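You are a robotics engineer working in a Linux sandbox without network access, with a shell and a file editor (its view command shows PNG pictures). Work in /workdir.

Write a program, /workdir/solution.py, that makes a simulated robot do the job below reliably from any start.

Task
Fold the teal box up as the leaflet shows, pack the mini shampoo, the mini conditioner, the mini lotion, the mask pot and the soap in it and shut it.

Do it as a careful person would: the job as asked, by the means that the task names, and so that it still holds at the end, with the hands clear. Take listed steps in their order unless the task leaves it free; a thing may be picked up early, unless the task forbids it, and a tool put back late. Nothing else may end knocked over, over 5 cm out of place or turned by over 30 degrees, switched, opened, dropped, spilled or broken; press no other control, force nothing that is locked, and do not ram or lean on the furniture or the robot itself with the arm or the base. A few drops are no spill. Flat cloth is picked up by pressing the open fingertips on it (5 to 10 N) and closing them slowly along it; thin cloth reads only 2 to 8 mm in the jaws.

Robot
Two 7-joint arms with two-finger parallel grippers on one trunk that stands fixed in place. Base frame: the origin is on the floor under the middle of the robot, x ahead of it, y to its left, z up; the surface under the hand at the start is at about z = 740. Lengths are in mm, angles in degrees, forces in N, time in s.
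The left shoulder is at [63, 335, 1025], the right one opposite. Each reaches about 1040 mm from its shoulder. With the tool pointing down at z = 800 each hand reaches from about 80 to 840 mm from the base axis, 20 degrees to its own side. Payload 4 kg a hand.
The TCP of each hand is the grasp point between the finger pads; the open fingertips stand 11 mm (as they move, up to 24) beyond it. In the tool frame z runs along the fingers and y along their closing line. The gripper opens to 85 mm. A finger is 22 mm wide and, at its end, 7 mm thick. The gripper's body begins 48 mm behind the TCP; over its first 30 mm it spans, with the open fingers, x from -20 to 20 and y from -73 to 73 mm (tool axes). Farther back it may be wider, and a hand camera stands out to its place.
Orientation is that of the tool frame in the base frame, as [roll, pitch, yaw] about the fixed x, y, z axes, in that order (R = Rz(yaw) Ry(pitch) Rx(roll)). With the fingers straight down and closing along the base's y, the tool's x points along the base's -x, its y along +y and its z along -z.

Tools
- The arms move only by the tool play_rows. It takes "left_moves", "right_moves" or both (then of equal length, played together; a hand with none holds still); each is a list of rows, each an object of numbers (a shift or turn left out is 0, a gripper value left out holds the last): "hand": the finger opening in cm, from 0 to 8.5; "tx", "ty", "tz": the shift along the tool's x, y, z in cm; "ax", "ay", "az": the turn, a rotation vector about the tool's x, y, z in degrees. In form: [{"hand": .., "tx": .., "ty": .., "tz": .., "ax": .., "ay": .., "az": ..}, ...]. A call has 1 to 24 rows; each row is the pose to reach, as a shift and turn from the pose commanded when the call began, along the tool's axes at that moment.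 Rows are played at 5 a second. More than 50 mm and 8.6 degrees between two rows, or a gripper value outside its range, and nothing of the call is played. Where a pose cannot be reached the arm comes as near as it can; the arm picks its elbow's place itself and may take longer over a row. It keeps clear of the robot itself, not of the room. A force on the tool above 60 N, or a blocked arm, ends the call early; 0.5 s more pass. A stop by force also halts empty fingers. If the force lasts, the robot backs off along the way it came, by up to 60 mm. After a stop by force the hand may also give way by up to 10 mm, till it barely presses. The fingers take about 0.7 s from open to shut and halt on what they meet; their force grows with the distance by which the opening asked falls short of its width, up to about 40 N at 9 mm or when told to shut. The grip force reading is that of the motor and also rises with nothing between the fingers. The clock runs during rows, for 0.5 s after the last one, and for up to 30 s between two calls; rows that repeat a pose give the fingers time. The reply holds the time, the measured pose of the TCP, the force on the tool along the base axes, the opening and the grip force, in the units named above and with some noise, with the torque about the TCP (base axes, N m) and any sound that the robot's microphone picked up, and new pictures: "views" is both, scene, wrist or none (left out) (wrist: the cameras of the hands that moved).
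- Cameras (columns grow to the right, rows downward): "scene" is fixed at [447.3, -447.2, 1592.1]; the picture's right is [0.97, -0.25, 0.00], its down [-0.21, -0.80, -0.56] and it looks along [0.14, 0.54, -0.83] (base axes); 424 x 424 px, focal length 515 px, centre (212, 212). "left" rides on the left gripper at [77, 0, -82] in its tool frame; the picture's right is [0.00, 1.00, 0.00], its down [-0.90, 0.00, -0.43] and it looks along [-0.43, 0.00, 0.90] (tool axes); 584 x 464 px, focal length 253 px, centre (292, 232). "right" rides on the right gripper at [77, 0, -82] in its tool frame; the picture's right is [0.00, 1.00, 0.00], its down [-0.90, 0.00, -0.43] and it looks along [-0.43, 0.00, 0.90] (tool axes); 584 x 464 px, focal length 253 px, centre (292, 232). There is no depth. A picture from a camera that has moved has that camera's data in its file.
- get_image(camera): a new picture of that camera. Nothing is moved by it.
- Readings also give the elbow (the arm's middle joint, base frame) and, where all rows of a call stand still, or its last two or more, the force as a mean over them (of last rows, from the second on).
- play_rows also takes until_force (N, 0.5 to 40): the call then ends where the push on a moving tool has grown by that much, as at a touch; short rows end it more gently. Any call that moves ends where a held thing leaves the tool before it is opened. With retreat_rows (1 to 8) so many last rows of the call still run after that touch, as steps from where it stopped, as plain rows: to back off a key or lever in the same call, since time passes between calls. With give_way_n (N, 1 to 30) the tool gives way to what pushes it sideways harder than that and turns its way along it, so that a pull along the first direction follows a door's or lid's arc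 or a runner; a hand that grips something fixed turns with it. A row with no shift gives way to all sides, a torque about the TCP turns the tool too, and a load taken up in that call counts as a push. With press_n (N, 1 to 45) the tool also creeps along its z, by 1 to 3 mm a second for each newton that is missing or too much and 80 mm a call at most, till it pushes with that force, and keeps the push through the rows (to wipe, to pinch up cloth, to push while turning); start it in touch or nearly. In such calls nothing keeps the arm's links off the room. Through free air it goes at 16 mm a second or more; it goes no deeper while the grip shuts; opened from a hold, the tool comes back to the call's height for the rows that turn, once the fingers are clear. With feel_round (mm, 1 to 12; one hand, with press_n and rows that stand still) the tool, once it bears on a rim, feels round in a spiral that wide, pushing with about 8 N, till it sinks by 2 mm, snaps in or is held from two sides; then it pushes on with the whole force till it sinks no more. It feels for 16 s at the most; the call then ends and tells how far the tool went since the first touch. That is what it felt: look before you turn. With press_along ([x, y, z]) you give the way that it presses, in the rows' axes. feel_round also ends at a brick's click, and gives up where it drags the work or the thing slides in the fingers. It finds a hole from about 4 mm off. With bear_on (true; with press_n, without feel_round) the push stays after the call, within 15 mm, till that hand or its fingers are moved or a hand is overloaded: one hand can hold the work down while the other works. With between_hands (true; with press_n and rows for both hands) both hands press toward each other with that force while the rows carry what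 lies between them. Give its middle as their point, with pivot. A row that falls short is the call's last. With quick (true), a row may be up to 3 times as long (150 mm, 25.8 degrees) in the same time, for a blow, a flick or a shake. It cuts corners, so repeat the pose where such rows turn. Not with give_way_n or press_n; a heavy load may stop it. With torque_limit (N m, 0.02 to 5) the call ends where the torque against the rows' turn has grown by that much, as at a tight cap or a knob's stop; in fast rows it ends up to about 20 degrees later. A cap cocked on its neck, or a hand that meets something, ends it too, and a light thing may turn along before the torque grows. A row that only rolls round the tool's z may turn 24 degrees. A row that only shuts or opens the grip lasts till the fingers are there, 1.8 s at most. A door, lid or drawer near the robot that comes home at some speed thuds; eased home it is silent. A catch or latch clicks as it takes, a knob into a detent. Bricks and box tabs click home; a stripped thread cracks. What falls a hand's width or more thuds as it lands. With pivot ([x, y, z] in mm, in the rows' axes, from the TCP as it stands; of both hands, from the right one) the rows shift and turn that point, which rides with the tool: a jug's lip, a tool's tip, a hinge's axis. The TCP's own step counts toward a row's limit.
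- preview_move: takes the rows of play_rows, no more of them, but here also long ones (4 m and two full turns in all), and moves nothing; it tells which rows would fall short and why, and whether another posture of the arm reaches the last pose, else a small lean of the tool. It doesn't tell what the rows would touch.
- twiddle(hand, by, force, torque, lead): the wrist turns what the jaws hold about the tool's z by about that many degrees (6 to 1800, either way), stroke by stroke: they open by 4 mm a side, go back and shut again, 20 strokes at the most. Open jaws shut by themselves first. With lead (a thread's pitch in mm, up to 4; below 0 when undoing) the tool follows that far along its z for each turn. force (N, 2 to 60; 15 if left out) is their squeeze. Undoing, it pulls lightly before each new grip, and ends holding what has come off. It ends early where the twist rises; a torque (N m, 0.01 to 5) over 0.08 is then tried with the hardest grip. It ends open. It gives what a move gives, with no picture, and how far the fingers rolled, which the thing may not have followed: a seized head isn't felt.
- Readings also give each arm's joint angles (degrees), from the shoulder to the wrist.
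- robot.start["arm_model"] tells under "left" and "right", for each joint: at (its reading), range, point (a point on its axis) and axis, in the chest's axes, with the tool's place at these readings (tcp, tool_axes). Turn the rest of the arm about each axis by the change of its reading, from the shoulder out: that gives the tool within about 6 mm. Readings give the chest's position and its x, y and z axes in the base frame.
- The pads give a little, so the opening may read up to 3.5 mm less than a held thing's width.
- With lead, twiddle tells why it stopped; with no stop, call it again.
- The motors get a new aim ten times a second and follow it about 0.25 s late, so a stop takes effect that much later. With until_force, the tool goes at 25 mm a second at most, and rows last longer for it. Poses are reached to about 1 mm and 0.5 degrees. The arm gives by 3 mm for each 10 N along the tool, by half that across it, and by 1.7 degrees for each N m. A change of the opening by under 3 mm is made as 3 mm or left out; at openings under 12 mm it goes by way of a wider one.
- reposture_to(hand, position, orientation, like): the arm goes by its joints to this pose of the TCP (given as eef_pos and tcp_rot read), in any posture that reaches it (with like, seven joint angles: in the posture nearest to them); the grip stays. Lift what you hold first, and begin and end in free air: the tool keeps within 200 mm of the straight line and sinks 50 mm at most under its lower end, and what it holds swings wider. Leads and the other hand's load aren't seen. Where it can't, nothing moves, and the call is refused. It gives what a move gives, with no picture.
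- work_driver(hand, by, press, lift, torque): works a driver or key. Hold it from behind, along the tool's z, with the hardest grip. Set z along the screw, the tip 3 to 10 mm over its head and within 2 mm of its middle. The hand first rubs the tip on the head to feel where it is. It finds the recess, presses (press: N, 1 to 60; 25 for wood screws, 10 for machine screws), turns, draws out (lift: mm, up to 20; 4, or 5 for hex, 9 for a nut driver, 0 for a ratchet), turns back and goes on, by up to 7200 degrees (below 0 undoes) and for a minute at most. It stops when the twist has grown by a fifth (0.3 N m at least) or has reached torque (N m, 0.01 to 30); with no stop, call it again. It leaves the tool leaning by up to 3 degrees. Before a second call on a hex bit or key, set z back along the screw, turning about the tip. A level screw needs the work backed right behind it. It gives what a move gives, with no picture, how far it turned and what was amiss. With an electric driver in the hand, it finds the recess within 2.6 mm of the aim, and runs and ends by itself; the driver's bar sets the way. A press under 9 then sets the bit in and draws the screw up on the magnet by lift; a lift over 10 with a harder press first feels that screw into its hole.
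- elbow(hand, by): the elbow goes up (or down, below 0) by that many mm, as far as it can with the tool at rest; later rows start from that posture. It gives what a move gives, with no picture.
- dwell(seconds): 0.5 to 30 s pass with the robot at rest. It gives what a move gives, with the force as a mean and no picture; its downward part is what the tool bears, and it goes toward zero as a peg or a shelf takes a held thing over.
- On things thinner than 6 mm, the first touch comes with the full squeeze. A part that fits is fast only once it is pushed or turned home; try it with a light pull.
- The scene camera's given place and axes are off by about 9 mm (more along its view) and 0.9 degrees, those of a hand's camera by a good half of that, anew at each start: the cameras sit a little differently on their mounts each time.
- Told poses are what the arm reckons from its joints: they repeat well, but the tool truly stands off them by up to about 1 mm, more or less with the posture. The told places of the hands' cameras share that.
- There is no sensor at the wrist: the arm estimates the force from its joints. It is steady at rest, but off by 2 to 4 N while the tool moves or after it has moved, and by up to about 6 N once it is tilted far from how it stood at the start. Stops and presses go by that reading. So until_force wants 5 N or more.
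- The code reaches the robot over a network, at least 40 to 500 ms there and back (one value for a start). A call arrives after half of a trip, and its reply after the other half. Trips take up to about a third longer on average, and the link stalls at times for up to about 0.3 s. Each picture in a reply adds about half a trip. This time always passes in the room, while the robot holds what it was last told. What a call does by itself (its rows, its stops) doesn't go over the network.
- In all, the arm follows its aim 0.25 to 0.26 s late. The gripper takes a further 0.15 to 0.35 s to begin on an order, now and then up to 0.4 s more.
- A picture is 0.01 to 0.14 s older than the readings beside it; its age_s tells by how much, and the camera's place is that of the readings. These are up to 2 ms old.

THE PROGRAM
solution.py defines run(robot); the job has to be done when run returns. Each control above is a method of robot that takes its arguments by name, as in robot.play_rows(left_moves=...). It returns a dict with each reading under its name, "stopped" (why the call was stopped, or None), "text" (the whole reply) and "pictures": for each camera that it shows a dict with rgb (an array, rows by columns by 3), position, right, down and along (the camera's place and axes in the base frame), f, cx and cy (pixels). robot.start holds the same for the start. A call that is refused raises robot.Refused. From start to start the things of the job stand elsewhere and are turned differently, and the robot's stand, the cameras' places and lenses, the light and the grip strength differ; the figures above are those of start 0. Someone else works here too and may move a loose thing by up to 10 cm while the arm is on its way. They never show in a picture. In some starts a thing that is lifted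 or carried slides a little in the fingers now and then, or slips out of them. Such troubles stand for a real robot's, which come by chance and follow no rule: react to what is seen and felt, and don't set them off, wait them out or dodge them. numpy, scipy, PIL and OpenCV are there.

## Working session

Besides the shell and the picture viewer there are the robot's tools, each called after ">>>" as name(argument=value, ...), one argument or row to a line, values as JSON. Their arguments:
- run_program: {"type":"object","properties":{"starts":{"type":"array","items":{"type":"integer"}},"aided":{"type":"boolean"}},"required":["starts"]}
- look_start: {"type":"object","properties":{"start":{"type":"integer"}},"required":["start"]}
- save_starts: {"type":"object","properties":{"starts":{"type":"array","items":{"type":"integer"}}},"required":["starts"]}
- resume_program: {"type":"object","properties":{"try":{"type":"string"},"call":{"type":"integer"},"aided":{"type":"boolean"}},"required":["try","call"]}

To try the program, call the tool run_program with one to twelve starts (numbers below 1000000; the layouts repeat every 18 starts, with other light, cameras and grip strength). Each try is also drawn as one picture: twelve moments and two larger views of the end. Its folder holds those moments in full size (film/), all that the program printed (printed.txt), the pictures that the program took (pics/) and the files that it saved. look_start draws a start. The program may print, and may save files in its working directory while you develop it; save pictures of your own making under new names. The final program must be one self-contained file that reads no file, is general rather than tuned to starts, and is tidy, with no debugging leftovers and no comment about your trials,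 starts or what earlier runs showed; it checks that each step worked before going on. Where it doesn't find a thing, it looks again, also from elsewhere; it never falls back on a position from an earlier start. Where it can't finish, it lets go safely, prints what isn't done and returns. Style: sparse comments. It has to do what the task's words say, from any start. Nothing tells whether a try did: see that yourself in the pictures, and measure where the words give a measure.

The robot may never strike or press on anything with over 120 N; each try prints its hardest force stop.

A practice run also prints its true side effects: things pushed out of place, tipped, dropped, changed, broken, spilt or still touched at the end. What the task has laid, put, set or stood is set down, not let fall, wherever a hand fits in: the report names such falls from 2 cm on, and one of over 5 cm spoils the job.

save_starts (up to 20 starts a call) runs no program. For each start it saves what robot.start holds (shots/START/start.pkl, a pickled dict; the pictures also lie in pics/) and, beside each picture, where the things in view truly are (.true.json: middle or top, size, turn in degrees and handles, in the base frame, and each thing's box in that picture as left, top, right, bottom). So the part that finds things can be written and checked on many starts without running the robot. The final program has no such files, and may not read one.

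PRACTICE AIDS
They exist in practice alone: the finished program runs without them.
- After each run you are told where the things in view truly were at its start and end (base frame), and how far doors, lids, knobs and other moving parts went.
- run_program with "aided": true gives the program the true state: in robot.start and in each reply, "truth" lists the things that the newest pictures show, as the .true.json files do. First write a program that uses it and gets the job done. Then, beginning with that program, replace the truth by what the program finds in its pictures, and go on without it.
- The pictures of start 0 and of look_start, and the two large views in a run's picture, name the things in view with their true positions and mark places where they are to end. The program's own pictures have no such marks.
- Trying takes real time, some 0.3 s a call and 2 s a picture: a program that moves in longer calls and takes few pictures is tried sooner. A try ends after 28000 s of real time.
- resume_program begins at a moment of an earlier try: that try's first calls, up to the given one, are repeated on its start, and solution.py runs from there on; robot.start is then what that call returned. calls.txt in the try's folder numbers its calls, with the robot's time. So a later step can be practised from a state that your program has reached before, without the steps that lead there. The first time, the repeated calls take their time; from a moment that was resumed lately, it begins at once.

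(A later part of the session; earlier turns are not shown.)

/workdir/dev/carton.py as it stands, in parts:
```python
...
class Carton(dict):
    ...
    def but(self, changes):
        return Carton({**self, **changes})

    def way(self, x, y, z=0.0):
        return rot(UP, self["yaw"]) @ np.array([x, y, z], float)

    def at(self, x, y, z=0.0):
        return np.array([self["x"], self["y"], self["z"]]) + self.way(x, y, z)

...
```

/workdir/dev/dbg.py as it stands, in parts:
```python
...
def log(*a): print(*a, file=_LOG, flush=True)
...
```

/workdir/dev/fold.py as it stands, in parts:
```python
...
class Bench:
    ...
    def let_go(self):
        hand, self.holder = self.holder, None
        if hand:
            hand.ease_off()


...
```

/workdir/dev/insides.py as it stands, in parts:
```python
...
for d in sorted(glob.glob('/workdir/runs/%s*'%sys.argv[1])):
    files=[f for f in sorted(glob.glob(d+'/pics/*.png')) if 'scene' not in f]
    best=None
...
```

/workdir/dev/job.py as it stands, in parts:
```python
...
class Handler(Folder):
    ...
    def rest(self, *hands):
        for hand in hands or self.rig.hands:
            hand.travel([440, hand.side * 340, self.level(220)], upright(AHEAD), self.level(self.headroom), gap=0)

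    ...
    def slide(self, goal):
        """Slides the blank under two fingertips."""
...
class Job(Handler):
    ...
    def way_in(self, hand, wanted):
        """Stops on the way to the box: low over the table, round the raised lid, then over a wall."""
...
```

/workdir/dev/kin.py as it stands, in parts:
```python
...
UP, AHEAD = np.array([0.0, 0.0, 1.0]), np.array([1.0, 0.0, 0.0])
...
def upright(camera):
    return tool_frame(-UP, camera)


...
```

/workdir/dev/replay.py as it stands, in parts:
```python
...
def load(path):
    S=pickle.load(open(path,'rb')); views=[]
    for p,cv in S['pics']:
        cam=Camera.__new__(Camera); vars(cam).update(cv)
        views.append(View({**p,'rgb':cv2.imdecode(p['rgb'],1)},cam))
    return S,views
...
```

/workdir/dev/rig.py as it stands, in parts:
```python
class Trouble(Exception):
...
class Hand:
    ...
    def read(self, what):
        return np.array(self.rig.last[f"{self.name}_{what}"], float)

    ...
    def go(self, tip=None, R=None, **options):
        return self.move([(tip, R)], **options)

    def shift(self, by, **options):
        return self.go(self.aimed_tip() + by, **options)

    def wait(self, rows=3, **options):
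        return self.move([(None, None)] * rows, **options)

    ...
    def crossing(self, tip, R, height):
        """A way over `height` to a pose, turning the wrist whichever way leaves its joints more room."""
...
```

```bash
cd /workdir/dev; cat > dwells.py <<'EOF'
"""dwells.py RUN : when each dwell came (3 s: a crease sets; under 1.5 s: a held thing left the fingers)."""
import sys,glob
for d in sorted(glob.glob('/workdir/runs/%s*'%sys.argv[1])):
    L=[l.split() for l in open(d+'/calls.txt') if l[0].isdigit()]
    print(d[-9:],len(L),' '.join('%.0f%s'%(float(b[1]),'(SLIP)' if float(b[1])-float(a[1])<2 else '') for a,b in zip(L,L[1:]) if b[3]=='dwell'),'| reposture',sum(l[3]=='reposture_to' for l in L))
EOF
python3 dwells.py 064
```

```text
_start100 522 142 183 217 239 276 296 333 367 480 522 561 601 627 886 906 | reposture 4
_start101 599 186 204 252 289 310 347 368 405 440 556 600 640 679 705 842(SLIP) 862(SLIP) 1008 1028 | reposture 4
_start102 562 176 221 258 280 313 333 372 405 523 564 606 644 671 929 950 | reposture 4
_start103 540 140 183 218 237 270 290 327 359 468 507 547 584 609 863 884 | reposture 4
_start104 570 152 193 228 247 278 300 337 368 478 520 559 594 619 890 912 | reposture 4
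_start105 596 191 235 270 292 328 349 390 424 547 592 634 678 703 973 994 | reposture 4
_start106 547 157 200 216 248 268 301 321 359 391 503 545 587 624 652 910 929 | reposture 4
_start107 569 201 252 291 316 358 381 426 465 610 656 706 752 782 1090 1114 | reposture 4
_start108 559 155 200 234 254 288 308 344 377 486 527 568 604 629 879 901 | reposture 4
_start109 562 173 218 257 278 316 337 378 414 537 578 623 664 693 975 998 | reposture 4
_start110 564 167 209 227 261 280 313 331 368 399 506 546 583 620 646 886 904 | reposture 4
_start113 578 194 238 273 295 333 354 395 430 549 595 640 679 707 982 1004 | reposture 4
```

```bash
cd /workdir/runs/064_start101; awk '$2>822 && $2<890' calls.txt | tr '\n' ';' | sed 's/ s play_rows//g'; echo; python3 - <<'EOF'
import cv2,numpy as np,glob,json
ims=[]
for f in sorted(glob.glob('pics/*.png')):
    j=json.load(open(f[:-3]+'json')); t=j.get('time_s') or j.get('time') or 0
    if 825<t<890:
        im=cv2.resize(cv2.imread(f),None,fx=.7,fy=.7); cv2.putText(im,'%s %.0f'%(f[5:-4],t),(5,20),0,0.6,(0,0,255),2); ims.append(im)
print(j.keys(),len(ims))
while len(ims)%4: ims.append(ims[0]*0)
if ims: cv2.imwrite('/workdir/pics/v.png',np.vstack([np.hstack(ims[k:k+4]) for k in range(0,len(ims),4)]))
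EOF
```

```text
465 824.7;466 825.6;467 827.8;468 828.6;469 828.9 s get_image;470 830.2;471 831.1;472 832.5;473 834.3;474 836.2;475 837.8;476 841.2;477 842.5 s dwell;478 844.1;479 846.4;480 846.6 s get_image;481 847.7;482 850.2;483 850.4 s get_image;484 851.7;485 853.2;486 855.0;487 857.1;488 858.5;489 860.7;490 862.0 s dwell;491 863.5;492 865.8;493 866.0 s get_image;494 867.1;495 869.0;496 869.2 s get_image;497 870.7;498 872.2;499 874.0;500 876.1;501 877.6;502 880.5;503 882.6;504 882.8 s get_image;505 883.1 s get_image;506 884.3;507 887.4;508 888.6;
dict_keys(['position', 'right', 'down', 'along', 'f', 'cx', 'cy', 'age_s']) 0
```

View /workdir/pics/v.png

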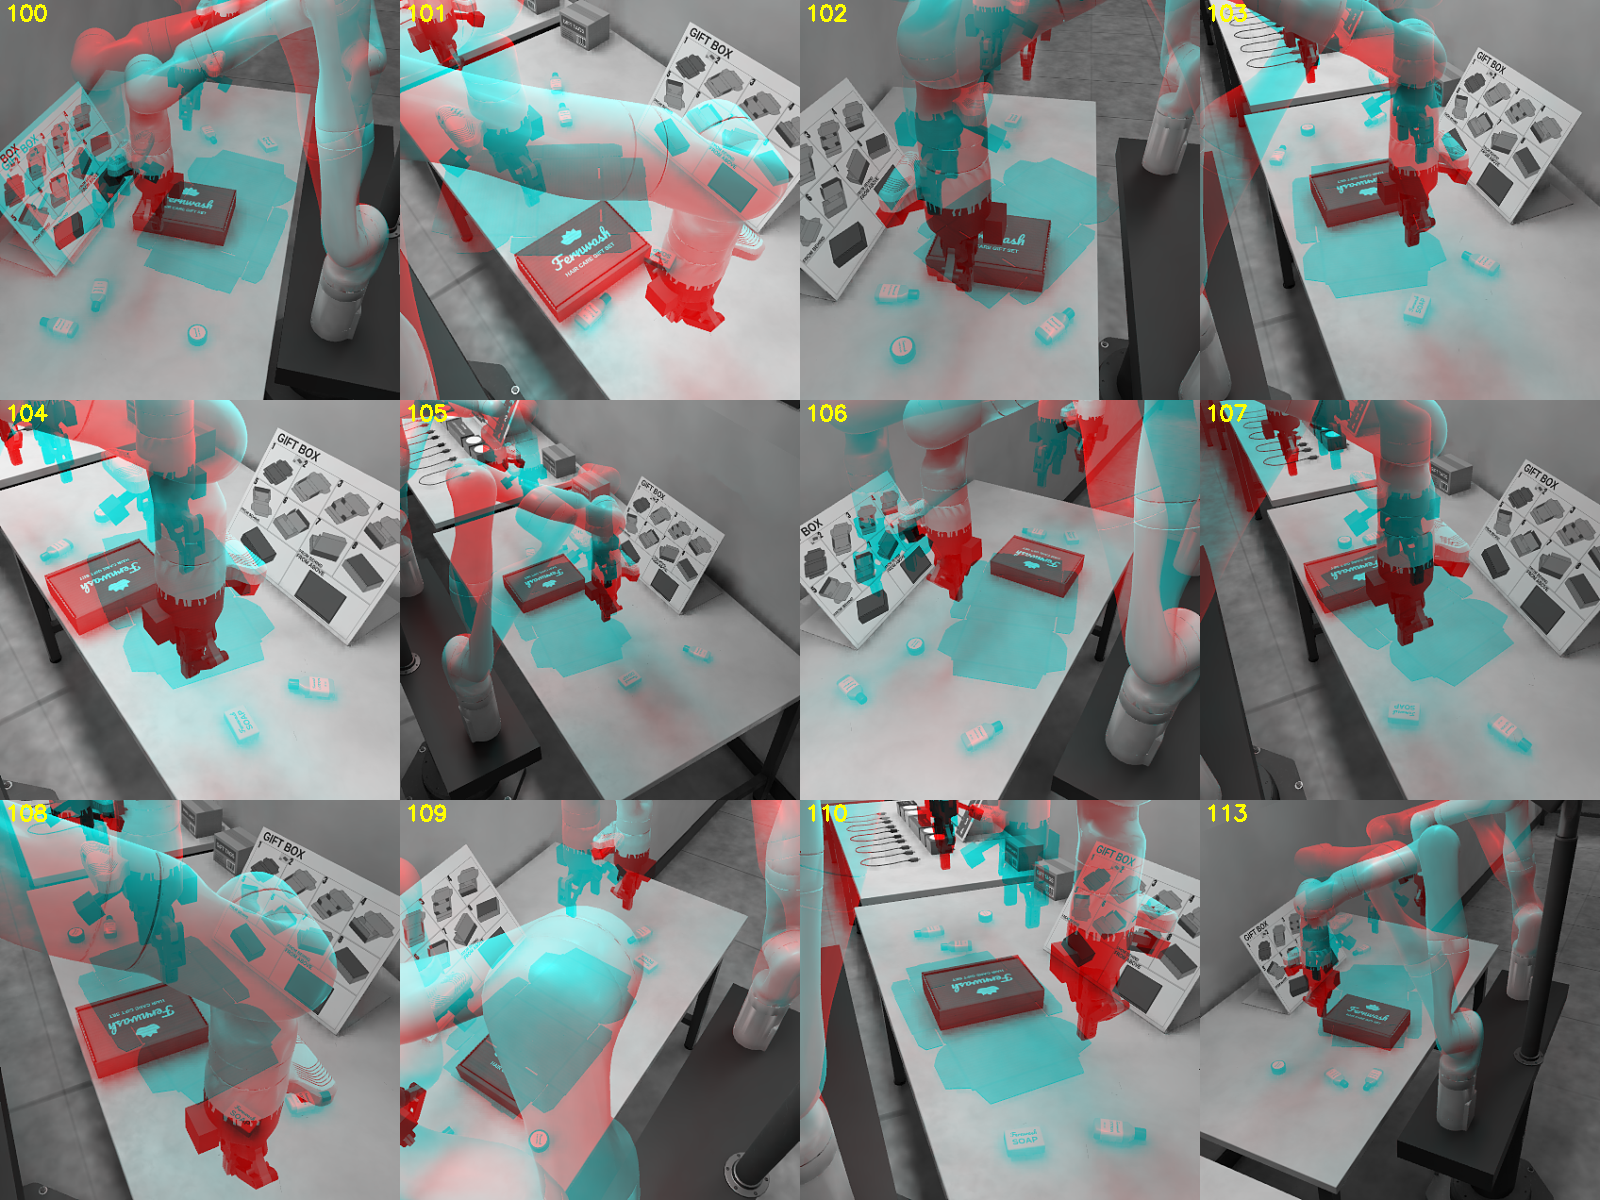

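```bash
cd /workdir/dev; cat > during.py <<'EOF'
"""during.py RUNFOLDER T0 T1 : the pictures taken between two times."""
import cv2,numpy as np,glob,json,sys
d='/workdir/runs/'+sys.argv[1]; t0,t1=map(float,sys.argv[2:4])
ts=[float(l.split()[1]) for l in open(d+'/calls.txt') if 'get_image' in l]
fs=[f for f in sorted(glob.glob(d+'/pics/*.png'),key=lambda f:int(f.split('/')[-1].split('_')[0])) if '/000_' not in f]
print(len(ts),len(fs)); ims=[]
for t,f in zip(ts,fs):
    if t0<t<t1:
        im=cv2.resize(cv2.imread(f),(408,324)); cv2.putText(im,'%s %.0f'%(f.split('/')[-1][:-4],t),(5,20),0,0.6,(0,0,255),2); ims.append(im)
        print(f[-14:],np.round(json.load(open(f[:-3]+'json'))['position']))
while len(ims)%4: ims.append(ims[0]*0)
cv2.imwrite('/workdir/pics/v.png',np.vstack([np.hstack(ims[k:k+4]) for k in range(0,len(ims),4)]))
EOF
python3 during.py 064_start101 825 895
```

```text
103 103
s/519_left.png [560. 416. 938.]
s/530_left.png [715. 198. 976.]
s/533_left.png [720. 208. 938.]
s/543_left.png [711.  87. 976.]
s/546_left.png [ 703.   88. 1054.]
s/555_left.png [543. -96. 917.]
/556_right.png [ 517. -340. 1064.]
s/563_left.png [536. -79. 973.]
```

View /workdir/pics/v.png

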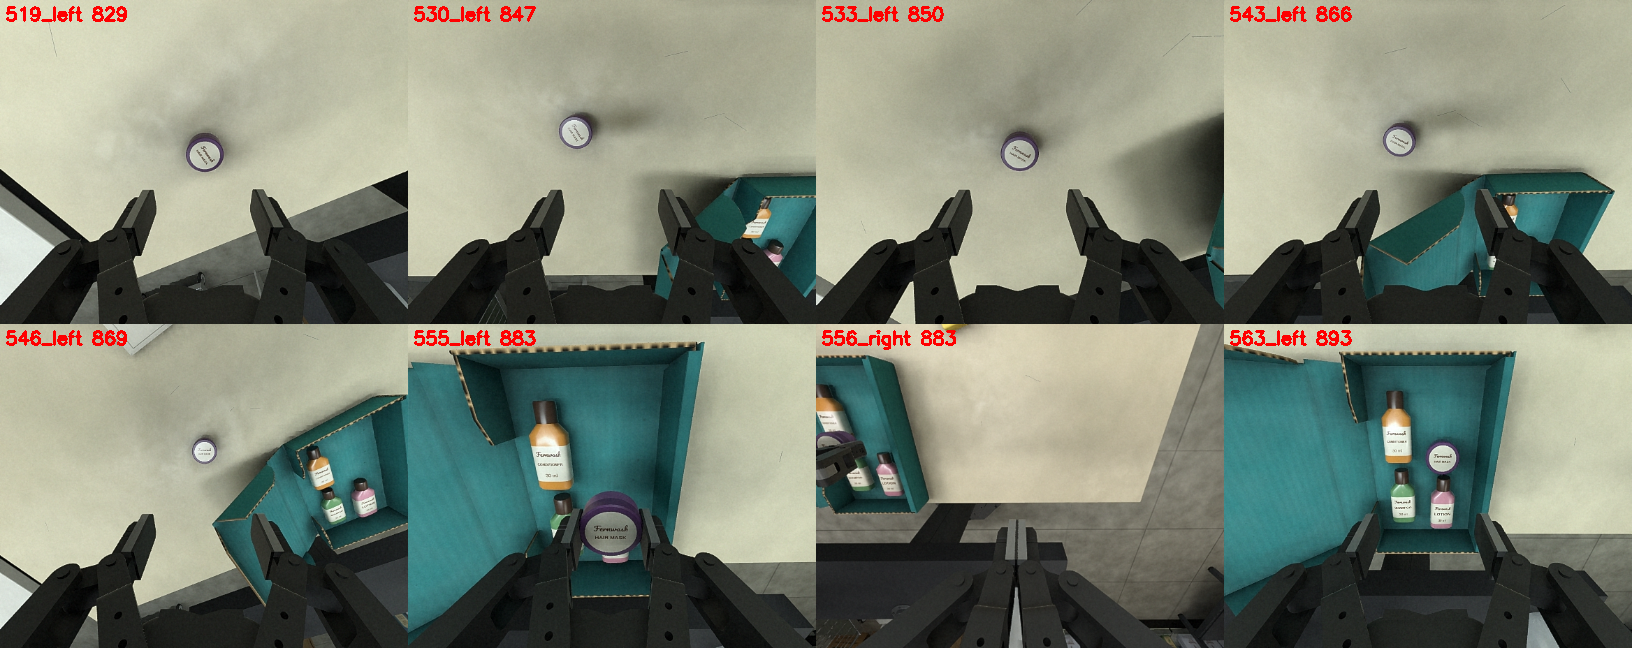

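```bash
cd /workdir/dev; python3 - <<'EOF'
import json,glob
for n in range(18):
    for f in glob.glob('/workdir/shots/%d/pics/*scene.true.json'%n):
        for t in json.load(open(f))['things']:
            if t['name']=='teal box': print(n,t['centre'][:2],t['yaw'],end=' | ')
EOF
cat > faults.py <<'EOF'


LAYOUTS = {0: (552, 200), 1: (515, -22), 2: (426, 100), 5: (477, -3), 10: (371, 102), 11: (548, 80), 12: (437, 0), 13: (481, 81),
           14: (645, 68), 15: (467, 4), 16: (461, 36), 17: (587, 17)}
S, C, L, P, O = "mini shampoo", "mini conditioner", "mini lotion", "mask pot", "soap"
exec(open("/workdir/dev/plans.py").read())
_Job = Job

class Job(_Job):
    plan = {}
    def survey(self):
        _Job.survey(self)
        n = min(LAYOUTS, key=lambda k: np.hypot(LAYOUTS[k][0] - self.box["x"], LAYOUTS[k][1] - self.box["y"]))
        self.plan = dict(PLANS.get(n, {})); log("   !! PLAN", n, self.plan)
    def fool(self, dx, dy, dyaw):
        self.box["x"] += dx; self.box["y"] += dy; self.box["yaw"] += dyaw
        log("   !! FAULT belief", dx, dy, dyaw)
    def attempt(self, step):
        name = step.__name__
        if "shove " + name in self.plan:
            dx, dy, dyaw = self.plan.pop("shove " + name); before = dict(self.box)
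            self.let_go(); self.rest()
            log("   !! FAULT shove", name)
            self.slide(self.box.but({"x": before["x"] + dx, "y": before["y"] + dy, "yaw": before["yaw"] + dyaw}))
            self.rest(); self.box.update(before); log("   !! shoved")
        if "fool " + name in self.plan:
            self.fool(*self.plan.pop("fool " + name))
        self.now = name
        return _Job.attempt(self, step)
    def press(self, hand, x, y, height, forces, lean=(0, 0, 0)):
        if "late " + self.now in self.plan:
            self.fool(*self.plan.pop("late " + self.now))
            hand.go(self.box.at(x, y, 75)); hand.go(self.box.at(x, y, 22))
        _Job.press(self, hand, x, y, height, forces, lean)
    def stow(self, hand, item, offset, wanted):
        if item.name not in self.plan:
            return _Job.stow(self, hand, item, offset, wanted)
        x, y = self.plan.pop(item.name); goal = upright(self.far)
        first, second, *others = self.way_in(hand, wanted)
        hand.go(first, step=12)
        hand.move(hand.crossing(second, goal, 0) + [(stop, None) for stop in others], step=25)
        hand.go(self.box.at(-self.near * x, y, 72), step=25)
        log("   !! FAULT drop", item.name, x, y)
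        hand.holding = False
        hand.wait(3, gap=item.width + 10); hand.holding = True
        hand.wait(4, gap=12); hand.wait(4, gap=12)
        raise Trouble("no slip")
    def tuck(self):
        fault = self.plan.pop("tuck", None)
        if fault == "abort":
            log("   !! FAULT tuck abort")
            self.aft.shift(60 * UP + 60 * self.back); return
        before = dict(self.box)
        if fault:
            self.fool(*self.box.way(*fault)[:2], 0)
        _Job.tuck(self)
        self.box.update(before)
    def press_wall(self, hand, x):
        if self.plan.pop("roll", None):
            log("   !! FAULT roll")
            move = self.fore.move
            def weak(way, *a, gap=None, **k):
                if gap == 30: del self.fore.move
                return move(way, *a, gap=18 if gap in (0, 14) else gap, **k)
            self.fore.move = weak
            return
        _Job.press_wall(self, hand, x)
EOF
cat > plans.py <<'EOF'
PLANS = {
 0: {"fool make_room": (60, -60, 15), S: (0, -72), "tuck": "abort"},
 1: {"late sides": (-50, 60, -10), C: (30, -88), "tuck": (0, -12)},
 2: {"shove inner_wall": (20, -60, 8), S: (0, -55), O: (116, 55)},
 5: {"roll": 1, L: (116, 55), P: (0, -72)},
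 10: {},
 11: {"shove back_ears": (50, 50, -10), P: (45, 35), "tuck": (0, 10)},
 12: {"shove lid_flaps": (-20, 70, 10), L: (140, 55), O: (0, -90)},
 13: {"fool pack": (50, -60, 12), O: (0, 10), C: (0, -100)},
 14: {"fool shut": (-50, 60, -12), S: (20, 0), L: (0, -60)},
 15: {"shove roll": (30, 60, -8), P: (116, 55), O: (70, -72)},
 16: {"shove back_wall": (30, -60, 12), S: (90, 55), "tuck": (12, 0)},
 17: {"late inner_wall": (40, -40, 8), C: (178, 130), P: (130, 55)},
}
EOF
echo "FIRST, LAST, FROM = 'survey', 'shut', ''" > cfg.py; ./mk.sh kin.py rig.py carton.py see.py items.py fold.py job.py dbg.py faults.py cfg.py; cp ../solution.py /dev/null
```

```text
0 [552.0, 200.0] -173.0 | 1 [515.0, -22.0] 178.0 | 2 [426.0, 100.0] -177.0 | 3 [483.0, 66.0] -176.0 | 4 [385.0, 49.0] -163.0 | 5 [477.0, -3.0] -157.0 | 6 [553.0, -66.0] -167.0 | 7 [602.0, 86.0] -174.0 | 8 [466.0, 74.0] 177.0 | 9 [579.0, 30.0] -161.0 | 10 [371.0, 102.0] 171.0 | 11 [548.0, 80.0] 54.0 | 12 [437.0, 0.0] 149.0 | 13 [481.0, 81.0] 170.0 | 14 [645.0, 68.0] 167.0 | 15 [467.0, 4.0] 171.0 | 16 [461.0, 36.0] 18.0 | 17 [587.0, 17.0] -166.0 | 
```

>>> run_program(
  starts=[0,1,2,5,100,11,12,13,14,15,16,17],
  aided=true,
)

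```text
start 0: the program ran to its end; ended at 1173 s after 690 calls; force stops 1, the hardest at 60 N; side effects: none; picture: runs/065_start0/film.png
truly, at the start (base frame, mm): teal box middle [552.0, 200.0, 741.0], turned -173.0 degrees; mini shampoo middle [619.0, 455.0, 750.0], turned 78.0 degrees; teal box inside top [552.0, 198.0, 743.0], turned -173.0 degrees; mini conditioner middle [503.0, 464.0, 750.0], turned -15.0 degrees; mini lotion middle [685.0, -203.0, 750.0], turned -99.0 degrees; mask pot middle [412.0, 461.0, 751.0], turned 54.0 degrees; soap middle [554.0, -186.0, 750.0], turned -64.0 degrees; teal box right lid wing middle [446.0, -17.0, 741.0], turned to 0.0 degrees (shut 90.0, open 0.0); teal box right back ear middle [423.0, 82.0, 741.0], turned to 0.0 degrees (shut 90.0, open 0.0); teal box inner wall middle [532.0, 358.0, 741.0], turned to -0.0 degrees (shut 90.0, open 0.0); teal box wall top middle [536.0, 330.0, 741.0], turned to -0.0 degrees (shut 90.0, open 0.0); teal box front wall middle [539.0, 302.0, 741.0], turned to -0.0 degrees (shut 90.0, open 0.0); teal box right side middle [411.0, 183.0, 741.0], turned to 0.0 degrees (shut 90.0, open 0.0); teal box right front ear middle [398.0, 285.0, 741.0], turned to -0.0 degrees (shut 90.0, open 0.0); teal box lid middle [576.0, 2.0, 741.0], turned to 0.0 degrees (shut 90.0, open 0.0); teal box back wall middle [564.0, 99.0, 741.0], turned to -0.0 degrees (shut 90.0, open 0.0)
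truly, at the end (base frame, mm): teal box inside top [468.0, 82.0, 743.0], turned 179.0 degrees; teal box wall top middle [470.0, 158.0, 793.0], turned to 87.8 degrees (shut 90.0, open 0.0); teal box front wall middle [470.0, 161.0, 767.0], turned to 89.4 degrees (shut 90.0, open 0.0); teal box inner wall middle [470.0, 154.0, 768.0], turned to 91.4 degrees (shut 90.0, open 0.0); teal box lid flap middle [470.0, 149.0, 769.0], turned to 86.6 degrees (shut 90.0, open 0.0); teal box lid middle [468.0, 77.0, 792.0], turned to 93.2 degrees (shut 90.0, open 0.0); teal box right side middle [351.0, 87.0, 767.0], turned to 89.4 degrees (shut 90.0, open 0.0); teal box left lid wing middle [580.0, 77.0, 772.0], turned to 89.5 degrees (shut 90.0, open 0.0); teal box left side middle [585.0, 81.0, 767.0], turned to 89.4 degrees (shut 90.0, open 0.0); teal box back wall middle [466.0, 6.0, 767.0], turned to 87.6 degrees (shut 90.0, open 0.0)
truly, parts that move: teal box right lid wing turns from 90 (shut) to 0 (open) degrees: 0 at the start, 0 to 161 on the way, 91.1 at the end; teal box right back ear turns from 90 (shut) to 0 (open) degrees: 0 at the start, -70.5 to 156.6 on the way, 89.4 at the end; teal box inner wall turns from 90 (shut) to 0 (open) degrees: -0 at the start, -0 to 136.4 on the way, 91.4 at the end; teal box wall top turns from 90 (shut) to 0 (open) degrees: -0 at the start, -0.2 to 89.9 on the way, 87.8 at the end; teal box front wall turns from 90 (shut) to 0 (open) degrees: -0 at the start, -0.2 to 90.5 on the way, 89.4 at the end; teal box right side turns from 90 (shut) to 0 (open) degrees: 0 at the start, -0.3 to 158.6 on the way, 89.4 at the end; teal box right front ear turns from 90 (shut) to 0 (open) degrees: -0 at the start, -70.5 to 161.9 on the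 way, 89.6 at the end; teal box lid turns from 90 (shut) to 0 (open) degrees: 0 at the start, -0.1 to 93.2 on the way, 93.2 at the end

start 1: the program ran to its end; ended at 1111 s after 634 calls; force stops 0; side effects: none; picture: runs/065_start1/film.png
truly, at the start (base frame, mm): teal box middle [515.0, -22.0, 741.0], turned 178.0 degrees; mini shampoo middle [609.0, 354.0, 750.0], turned 163.0 degrees; teal box inside top [515.0, -23.0, 743.0], turned 178.0 degrees; mini conditioner middle [510.0, 297.0, 750.0], turned 169.0 degrees; mini lotion middle [466.0, -476.0, 750.0], turned -17.0 degrees; mask pot middle [331.0, 176.0, 751.0], turned 122.0 degrees; soap middle [395.0, -389.0, 750.0], turned -13.0 degrees; teal box lid middle [507.0, -221.0, 741.0], turned to 0.0 degrees (shut 90.0, open 0.0); teal box back wall middle [511.0, -124.0, 741.0], turned to -0.0 degrees (shut 90.0, open 0.0); teal box lid flap middle [503.0, -313.0, 741.0], turned to 0.0 degrees (shut 90.0, open 0.0); teal box inner wall middle [521.0, 138.0, 741.0], turned to -0.0 degrees (shut 90.0, open 0.0); teal box right lid wing middle [375.0, -219.0, 741.0], turned to 0.0 degrees (shut 90.0, open 0.0); teal box left lid wing middle [638.0, -229.0, 741.0], turned to 0.0 degrees (shut 90.0, open 0.0); teal box wall top middle [520.0, 110.0, 741.0], turned to -0.0 degrees (shut 90.0, open 0.0); teal box right back ear middle [369.0, -118.0, 741.0], turned to 0.0 degrees (shut 90.0, open 0.0); teal box left back ear middle [653.0, -129.0, 741.0], turned to 0.0 degrees (shut 90.0, open 0.0)
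truly, at the end (base frame, mm): teal box inside top [451.0, 94.0, 743.0], turned 180.0 degrees; teal box wall top middle [452.0, 169.0, 793.0], turned to 88.1 degrees (shut 90.0, open 0.0); teal box front wall middle [452.0, 172.0, 767.0], turned to 89.4 degrees (shut 90.0, open 0.0); teal box inner wall middle [452.0, 165.0, 768.0], turned to 91.1 degrees (shut 90.0, open 0.0); teal box lid flap middle [452.0, 161.0, 768.0], turned to 86.0 degrees (shut 90.0, open 0.0); teal box lid middle [451.0, 89.0, 791.0], turned to 93.7 degrees (shut 90.0, open 0.0); teal box right side middle [335.0, 96.0, 767.0], turned to 90.3 degrees (shut 90.0, open 0.0); teal box left lid wing middle [563.0, 91.0, 771.0], turned to 89.5 degrees (shut 90.0, open 0.0); teal box left side middle [568.0, 95.0, 767.0], turned to 89.5 degrees (shut 90.0, open 0.0); teal box back wall middle [451.0, 18.0, 767.0], turned to 87.6 degrees (shut 90.0, open 0.0)
truly, parts that move: teal box lid turns from 90 (shut) to 0 (open) degrees: 0 at the start, -0.1 to 93.7 on the way, 93.7 at the end; teal box back wall turns from 90 (shut) to 0 (open) degrees: -0 at the start, -0.2 to 90.5 on the way, 87.6 at the end; teal box lid flap turns from 90 (shut) to 0 (open) degrees: 0 at the start, 0 to 111.9 on the way, 86 at the end; teal box inner wall turns from 90 (shut) to 0 (open) degrees: -0 at the start, -0 to 139.2 on the way, 91.1 at the end; teal box right lid wing turns from 90 (shut) to 0 (open) degrees: 0 at the start, 0 to 159.5 on the way, 90.9 at the end; teal box left lid wing turns from 90 (shut) to 0 (open) degrees: 0 at the start, 0 to 157.6 on the way, 89.5 at the end; teal box wall top turns from 90 (shut) to 0 (open) degrees: -0 at the start, -0.1 to 91 on the way, 88.1 at the end; teal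 box right back ear turns from 90 (shut) to 0 (open) degrees: 0 at the start, -73.3 to 154.7 on the way, 89.5 at the end

start 2: the program ran to its end; ended at 1231 s after 782 calls; force stops 0; side effects: none; picture: runs/065_start2/film.png
truly, at the start (base frame, mm): teal box middle [426.0, 100.0, 741.0], turned -177.0 degrees; mini shampoo middle [452.0, 327.0, 750.0], turned 76.0 degrees; teal box inside top [426.0, 99.0, 743.0], turned -177.0 degrees; mini conditioner middle [404.0, 433.0, 750.0], turned 88.0 degrees; mini lotion middle [520.0, -354.0, 750.0], turned -120.0 degrees; mask pot middle [585.0, 470.0, 751.0], turned 94.0 degrees; soap middle [369.0, -317.0, 750.0], turned -12.0 degrees; teal box inner wall middle [417.0, 260.0, 741.0], turned to -0.0 degrees (shut 90.0, open 0.0); teal box left lid wing middle [569.0, -94.0, 741.0], turned to 0.0 degrees (shut 90.0, open 0.0); teal box wall top middle [418.0, 231.0, 741.0], turned to -0.0 degrees (shut 90.0, open 0.0); teal box lid middle [437.0, -98.0, 741.0], turned to 0.0 degrees (shut 90.0, open 0.0); teal box left back ear middle [574.0, 7.0, 741.0], turned to 0.0 degrees (shut 90.0, open 0.0); teal box left front ear middle [562.0, 211.0, 741.0], turned to -0.0 degrees (shut 90.0, open 0.0); teal box lid flap middle [443.0, -191.0, 741.0], turned to 0.0 degrees (shut 90.0, open 0.0); teal box front wall middle [420.0, 203.0, 741.0], turned to -0.0 degrees (shut 90.0, open 0.0); teal box back wall middle [432.0, -2.0, 741.0], turned to -0.0 degrees (shut 90.0, open 0.0)
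truly, at the end (base frame, mm): teal box middle [318.0, 168.0, 741.0], turned -171.0 degrees; mini shampoo middle [378.0, 171.0, 759.0], turned -79.0 degrees; teal box inside top [318.0, 166.0, 743.0], turned -171.0 degrees; mini conditioner middle [281.0, 125.0, 753.0], turned 98.0 degrees; mini lotion middle [378.0, 203.0, 753.0], turned -79.0 degrees; mask pot middle [308.0, 185.0, 754.0], turned 133.0 degrees; soap middle [398.0, 101.0, 763.0], turned 1.0 degrees; teal box wall top middle [306.0, 241.0, 793.0], turned to 90.4 degrees (shut 90.0, open 0.0); teal box left side middle [432.0, 185.0, 767.0], turned to 90.7 degrees (shut 90.0, open 0.0); teal box front wall middle [306.0, 244.0, 767.0], turned to 89.4 degrees (shut 90.0, open 0.0); teal box inner wall middle [307.0, 237.0, 767.0], turned to 88.8 degrees (shut 90.0, open 0.0); teal box left back ear middle [415.0, 113.0, 767.0], turned to 97.8 degrees (shut 90.0, open 0.0); teal box lid flap middle [360.0, -109.0, 760.0], turned to 62.7 degrees (shut 90.0, open 0.0); teal box right side middle [202.0, 150.0, 767.0], turned to 89.5 degrees (shut 90.0, open 0.0); teal box back wall middle [333.0, 67.0, 742.0], turned to 0.7 degrees (shut 90.0, open 0.0); teal box right back ear middle [242.0, 82.0, 767.0], turned to 88.9 degrees (shut 90.0, open 0.0)
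truly, parts that move: teal box inner wall turns from 90 (shut) to 0 (open) degrees: -0 at the start, -0 to 137.6 on the way, 88.8 at the end; teal box left lid wing turns from 90 (shut) to 0 (open) degrees: 0 at the start, 0 to 156.9 on the way, 88.8 at the end; teal box wall top turns from 90 (shut) to 0 (open) degrees: -0 at the start, -0.1 to 94 on the way, 90.4 at the end; teal box lid turns from 90 (shut) to 0 (open) degrees: 0 at the start, -1.2 to 3.7 on the way, -0.9 at the end; teal box left back ear turns from 90 (shut) to 0 (open) degrees: 0 at the start, -67.9 to 157.2 on the way, 97.8 at the end; teal box left front ear turns from 90 (shut) to 0 (open) degrees: -0 at the start, -67.9 to 163.9 on the way, 89.6 at the end; teal box lid flap turns from 90 (shut) to 0 (open) degrees: 0 at the start, 0 to 112.7 on the way, 62.7 at the end; teal box front wall turns from 90 (shut) to 0 (open) degrees: -0 at the start, -0.2 to 90.5 on the way, 89.4 at the end

start 5: the program ran to its end; ended at 1075 s after 675 calls; force stops 0; side effects: none; picture: runs/065_start5/film.png
truly, at the start (base frame, mm): teal box middle [477.0, -3.0, 741.0], turned -157.0 degrees; mini shampoo middle [318.0, 300.0, 750.0], turned 1.0 degrees; teal box inside top [478.0, -5.0, 743.0], turned -157.0 degrees; mini conditioner middle [411.0, 337.0, 750.0], turned 69.0 degrees; mini lotion middle [709.0, -354.0, 750.0], turned -16.0 degrees; mask pot middle [587.0, 371.0, 751.0], turned -88.0 degrees; soap middle [308.0, -194.0, 750.0], turned 171.0 degrees; teal box lid middle [555.0, -186.0, 741.0], turned to 0.0 degrees (shut 90.0, open 0.0); teal box back wall middle [517.0, -97.0, 741.0], turned to -0.0 degrees (shut 90.0, open 0.0); teal box right lid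 wing middle [435.0, -241.0, 741.0], turned to 0.0 degrees (shut 90.0, open 0.0); teal box lid flap middle [591.0, -272.0, 741.0], turned to 0.0 degrees (shut 90.0, open 0.0); teal box right back ear middle [386.0, -152.0, 741.0], turned to 0.0 degrees (shut 90.0, open 0.0); teal box left lid wing middle [677.0, -138.0, 741.0], turned to 0.0 degrees (shut 90.0, open 0.0); teal box left front ear middle [567.0, 147.0, 741.0], turned to -0.0 degrees (shut 90.0, open 0.0); teal box left back ear middle [647.0, -41.0, 741.0], turned to 0.0 degrees (shut 90.0, open 0.0); teal box inner wall middle [414.0, 144.0, 741.0], turned to -0.0 degrees (shut 90.0, open 0.0)
truly, at the end (base frame, mm): teal box inside top [448.0, 75.0, 743.0], turned -178.0 degrees; teal box wall top middle [445.0, 150.0, 793.0], turned to 88.5 degrees (shut 90.0, open 0.0); teal box front wall middle [445.0, 154.0, 767.0], turned to 89.4 degrees (shut 90.0, open 0.0); teal box inner wall middle [445.0, 147.0, 768.0], turned to 90.7 degrees (shut 90.0, open 0.0); teal box lid flap middle [446.0, 142.0, 769.0], turned to 86.5 degrees (shut 90.0, open 0.0); teal box lid middle [448.0, 70.0, 791.0], turned to 93.2 degrees (shut 90.0, open 0.0); teal box left lid wing middle [560.0, 76.0, 772.0], turned to 89.2 degrees (shut 90.0, open 0.0); teal box right lid wing middle [336.0, 69.0, 772.0], turned to 91.7 degrees (shut 90.0, open 0.0); teal box left side middle [564.0, 81.0, 767.0], turned to 89.4 degrees (shut 90.0, open 0.0); teal box right side middle [331.0, 73.0, 767.0], turned to 89.4 degrees (shut 90.0, open 0.0); teal box back wall middle [450.0, -1.0, 767.0], turned to 87.6 degrees (shut 90.0, open 0.0)
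truly, parts that move: teal box lid turns from 90 (shut) to 0 (open) degrees: 0 at the start, -0.9 to 93.2 on the way, 93.2 at the end; teal box back wall turns from 90 (shut) to 0 (open) degrees: -0 at the start, -1 to 90.5 on the way, 87.6 at the end; teal box right lid wing turns from 90 (shut) to 0 (open) degrees: 0 at the start, 0 to 162.7 on the way, 91.7 at the end; teal box lid flap turns from 90 (shut) to 0 (open) degrees: 0 at the start, 0 to 111.9 on the way, 86.5 at the end; teal box right back ear turns from 90 (shut) to 0 (open) degrees: 0 at the start, -71.4 to 155.4 on the way, 89.4 at the end; teal box left lid wing turns from 90 (shut) to 0 (open) degrees: 0 at the start, 0 to 158 on the way, 89.2 at the end; teal box left front ear turns from 90 (shut) to 0 (open) degrees: -0 at the start, -74.4 to 159.2 on the way, 89.6 at the end; teal box left back ear turns from 90 (shut) to 0 (open) degrees: 0 at the start, -74.4 to 156.8 on the way, 89.5 at the end

start 100: the program ran to its end; ended at 928 s after 532 calls; force stops 0; side effects: none; picture: runs/065_start100/film.png
truly, at the start (base frame, mm): teal box middle [371.0, 102.0, 741.0], turned 171.0 degrees; mini shampoo middle [636.0, 476.0, 750.0], turned -95.0 degrees; teal box inside top [371.0, 100.0, 743.0], turned 171.0 degrees; mini conditioner middle [581.0, 378.0, 750.0], turned 10.0 degrees; mini lotion middle [467.0, -278.0, 750.0], turned 34.0 degrees; mask pot middle [338.0, 432.0, 751.0], turned -65.0 degrees; soap middle [286.0, -272.0, 750.0], turned 126.0 degrees; teal box left back ear middle [494.0, -22.0, 741.0], turned to 0.0 degrees (shut 90.0, open 0.0); teal box left lid wing middle [467.0, -120.0, 741.0], turned to 0.0 degrees (shut 90.0, open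 0.0); teal box back wall middle [354.0, 1.0, 741.0], turned to -0.0 degrees (shut 90.0, open 0.0); teal box left side middle [511.0, 78.0, 741.0], turned to 0.0 degrees (shut 90.0, open 0.0); teal box lid middle [338.0, -95.0, 741.0], turned to 0.0 degrees (shut 90.0, open 0.0); teal box lid flap middle [323.0, -186.0, 741.0], turned to 0.0 degrees (shut 90.0, open 0.0); teal box left front ear middle [528.0, 179.0, 741.0], turned to -0.0 degrees (shut 90.0, open 0.0); teal box inner wall middle [397.0, 259.0, 741.0], turned to -0.0 degrees (shut 90.0, open 0.0); leaflet middle [735.0, 82.0, 873.0], turned -99.0 degrees
truly, at the end (base frame, mm): teal box wall top middle [412.0, 157.0, 793.0], turned to 88.0 degrees (shut 90.0, open 0.0); teal box front wall middle [412.0, 160.0, 767.0], turned to 89.4 degrees (shut 90.0, open 0.0); teal box lid flap middle [412.0, 149.0, 769.0], turned to 86.6 degrees (shut 90.0, open 0.0); teal box lid middle [412.0, 76.0, 792.0], turned to 93.2 degrees (shut 90.0, open 0.0); teal box left lid wing middle [525.0, 79.0, 772.0], turned to 89.6 degrees (shut 90.0, open 0.0); teal box left side middle [529.0, 84.0, 767.0], turned to 89.4 degrees (shut 90.0, open 0.0); teal box right lid wing middle [300.0, 79.0, 772.0], turned to 89.8 degrees (shut 90.0, open 0.0); teal box right side middle [296.0, 83.0, 767.0], turned to 89.6 degrees (shut 90.0, open 0.0); teal box back wall middle [412.0, 6.0, 767.0], turned to 87.6 degrees (shut 90.0, open 0.0); leaflet middle [735.0, 82.0, 873.0], turned -99.0 degrees
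truly, parts that move: teal box left back ear turns from 90 (shut) to 0 (open) degrees: 0 at the start, -69.3 to 155.6 on the way, 89.5 at the end; teal box left lid wing turns from 90 (shut) to 0 (open) degrees: 0 at the start, 0 to 158.2 on the way, 89.6 at the end; teal box back wall turns from 90 (shut) to 0 (open) degrees: -0 at the start, -0.2 to 90.5 on the way, 87.6 at the end; teal box left side turns from 90 (shut) to 0 (open) degrees: 0 at the start, 0 to 158.2 on the way, 89.4 at the end; teal box lid turns from 90 (shut) to 0 (open) degrees: 0 at the start, -0.2 to 93.2 on the way, 93.2 at the end; teal box lid flap turns from 90 (shut) to 0 (open) degrees: 0 at the start, 0 to 111.7 on the way, 86.6 at the end; teal box left front ear turns from 90 (shut) to 0 (open) degrees: -0 at the start, -69.4 to 162.2 on the way, 89.6 at the end; teal box inner wall turns from 90 (shut) to 0 (open) degrees: -0 at the start, -0 to 136.6 on the way, 91.2 at the end

start 11: the program ran to its end; ended at 1094 s after 700 calls; force stops 0; side effects: mask pot was let fall 4 cm into its place; picture: runs/065_start11/film.png
truly, at the start (base frame, mm): teal box middle [548.0, 80.0, 741.0], turned 54.0 degrees; mini shampoo middle [696.0, 312.0, 750.0], turned -26.0 degrees; teal box inside top [547.0, 81.0, 743.0], turned 54.0 degrees; mini conditioner middle [757.0, 440.0, 750.0], turned -31.0 degrees; mini lotion middle [409.0, -190.0, 750.0], turned -81.0 degrees; mask pot middle [493.0, 453.0, 751.0], turned -177.0 degrees; soap middle [592.0, -184.0, 750.0], turned 112.0 degrees; teal box left front ear middle [546.0, -95.0, 741.0], turned to -0.0 degrees (shut 90.0, open 0.0); teal box left side middle [464.0, -34.0, 741.0], turned to 0.0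 degrees (shut 90.0, open 0.0); teal box front wall middle [631.0, 19.0, 741.0], turned to -0.0 degrees (shut 90.0, open 0.0); teal box wall top middle [654.0, 2.0, 741.0], turned to -0.0 degrees (shut 90.0, open 0.0); teal box inner wall middle [677.0, -15.0, 741.0], turned to -0.0 degrees (shut 90.0, open 0.0); teal box left back ear middle [382.0, 26.0, 741.0], turned to 0.0 degrees (shut 90.0, open 0.0); teal box back wall middle [466.0, 141.0, 741.0], turned to -0.0 degrees (shut 90.0, open 0.0); teal box right lid wing middle [463.0, 306.0, 741.0], turned to 0.0 degrees (shut 90.0, open 0.0); teal box right back ear middle [551.0, 255.0, 741.0], turned to 0.0 degrees (shut 90.0, open 0.0)
truly, at the end (base frame, mm): teal box middle [463.0, -96.0, 741.0], turned 1.0 degrees; mini shampoo middle [415.0, -63.0, 753.0], turned -89.0 degrees; teal box inside top [463.0, -95.0, 743.0], turned 1.0 degrees; mini conditioner middle [512.0, -57.0, 753.0], turned -88.0 degrees; mini lotion middle [405.0, -118.0, 753.0], turned -90.0 degrees; mask pot middle [507.0, -50.0, 774.0], turned -153.0 degrees; soap middle [644.0, -352.0, 750.0], turned 107.0 degrees; teal box lid flap middle [458.0, 126.0, 886.0], turned to 61.6 degrees (shut 90.0, open 0.0); teal box wall top middle [464.0, -170.0, 793.0], turned to 90.4 degrees (shut 90.0, open 0.0); teal box front wall middle [464.0, -173.0, 767.0], turned to 89.4 degrees (shut 90.0, open 0.0); teal box inner wall middle [464.0, -166.0, 767.0], turned to 88.8 degrees (shut 90.0, open 0.0); teal box lid middle [459.0, 75.0, 819.0], turned to 0.1 degrees (shut 90.0, open 0.0); teal box left lid wing middle [348.0, 63.0, 836.0], turned to 92.2 degrees (shut 90.0, open 0.0); teal box right lid wing middle [572.0, 67.0, 836.0],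 turned to 89.1 degrees (shut 90.0, open 0.0); teal box left side middle [346.0, -99.0, 767.0], turned to 89.3 degrees (shut 90.0, open 0.0); teal box right side middle [579.0, -94.0, 767.0], turned to 89.3 degrees (shut 90.0, open 0.0)
truly, parts that move: teal box left front ear turns from 90 (shut) to 0 (open) degrees: -0 at the start, -72.9 to 161.8 on the way, 89.6 at the end; teal box left side turns from 90 (shut) to 0 (open) degrees: 0 at the start, -0.2 to 159.3 on the way, 89.3 at the end; teal box front wall turns from 90 (shut) to 0 (open) degrees: -0 at the start, -0.2 to 90.5 on the way, 89.4 at the end; teal box wall top turns from 90 (shut) to 0 (open) degrees: -0 at the start, -0.2 to 92.3 on the way, 90.4 at the end; teal box inner wall turns from 90 (shut) to 0 (open) degrees: -0 at the start, -0 to 138.1 on the way, 88.8 at the end; teal box left back ear turns from 90 (shut) to 0 (open) degrees: 0 at the start, -72.8 to 156.1 on the way, 89.5 at the end; teal box back wall turns from 90 (shut) to 0 (open) degrees: -0 at the start, -0.6 to 89 on the way, 39.4 at the end; teal box right lid wing turns from 90 (shut) to 0 (open) degrees: 0 at the start, 0 to 156.4 on the way, 89.1 at the end

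start 12: the program ran to its end; ended at 1193 s after 724 calls; force stops 0; side effects: mini lotion was let fall 3 cm into its place; picture: runs/065_start12/film.png
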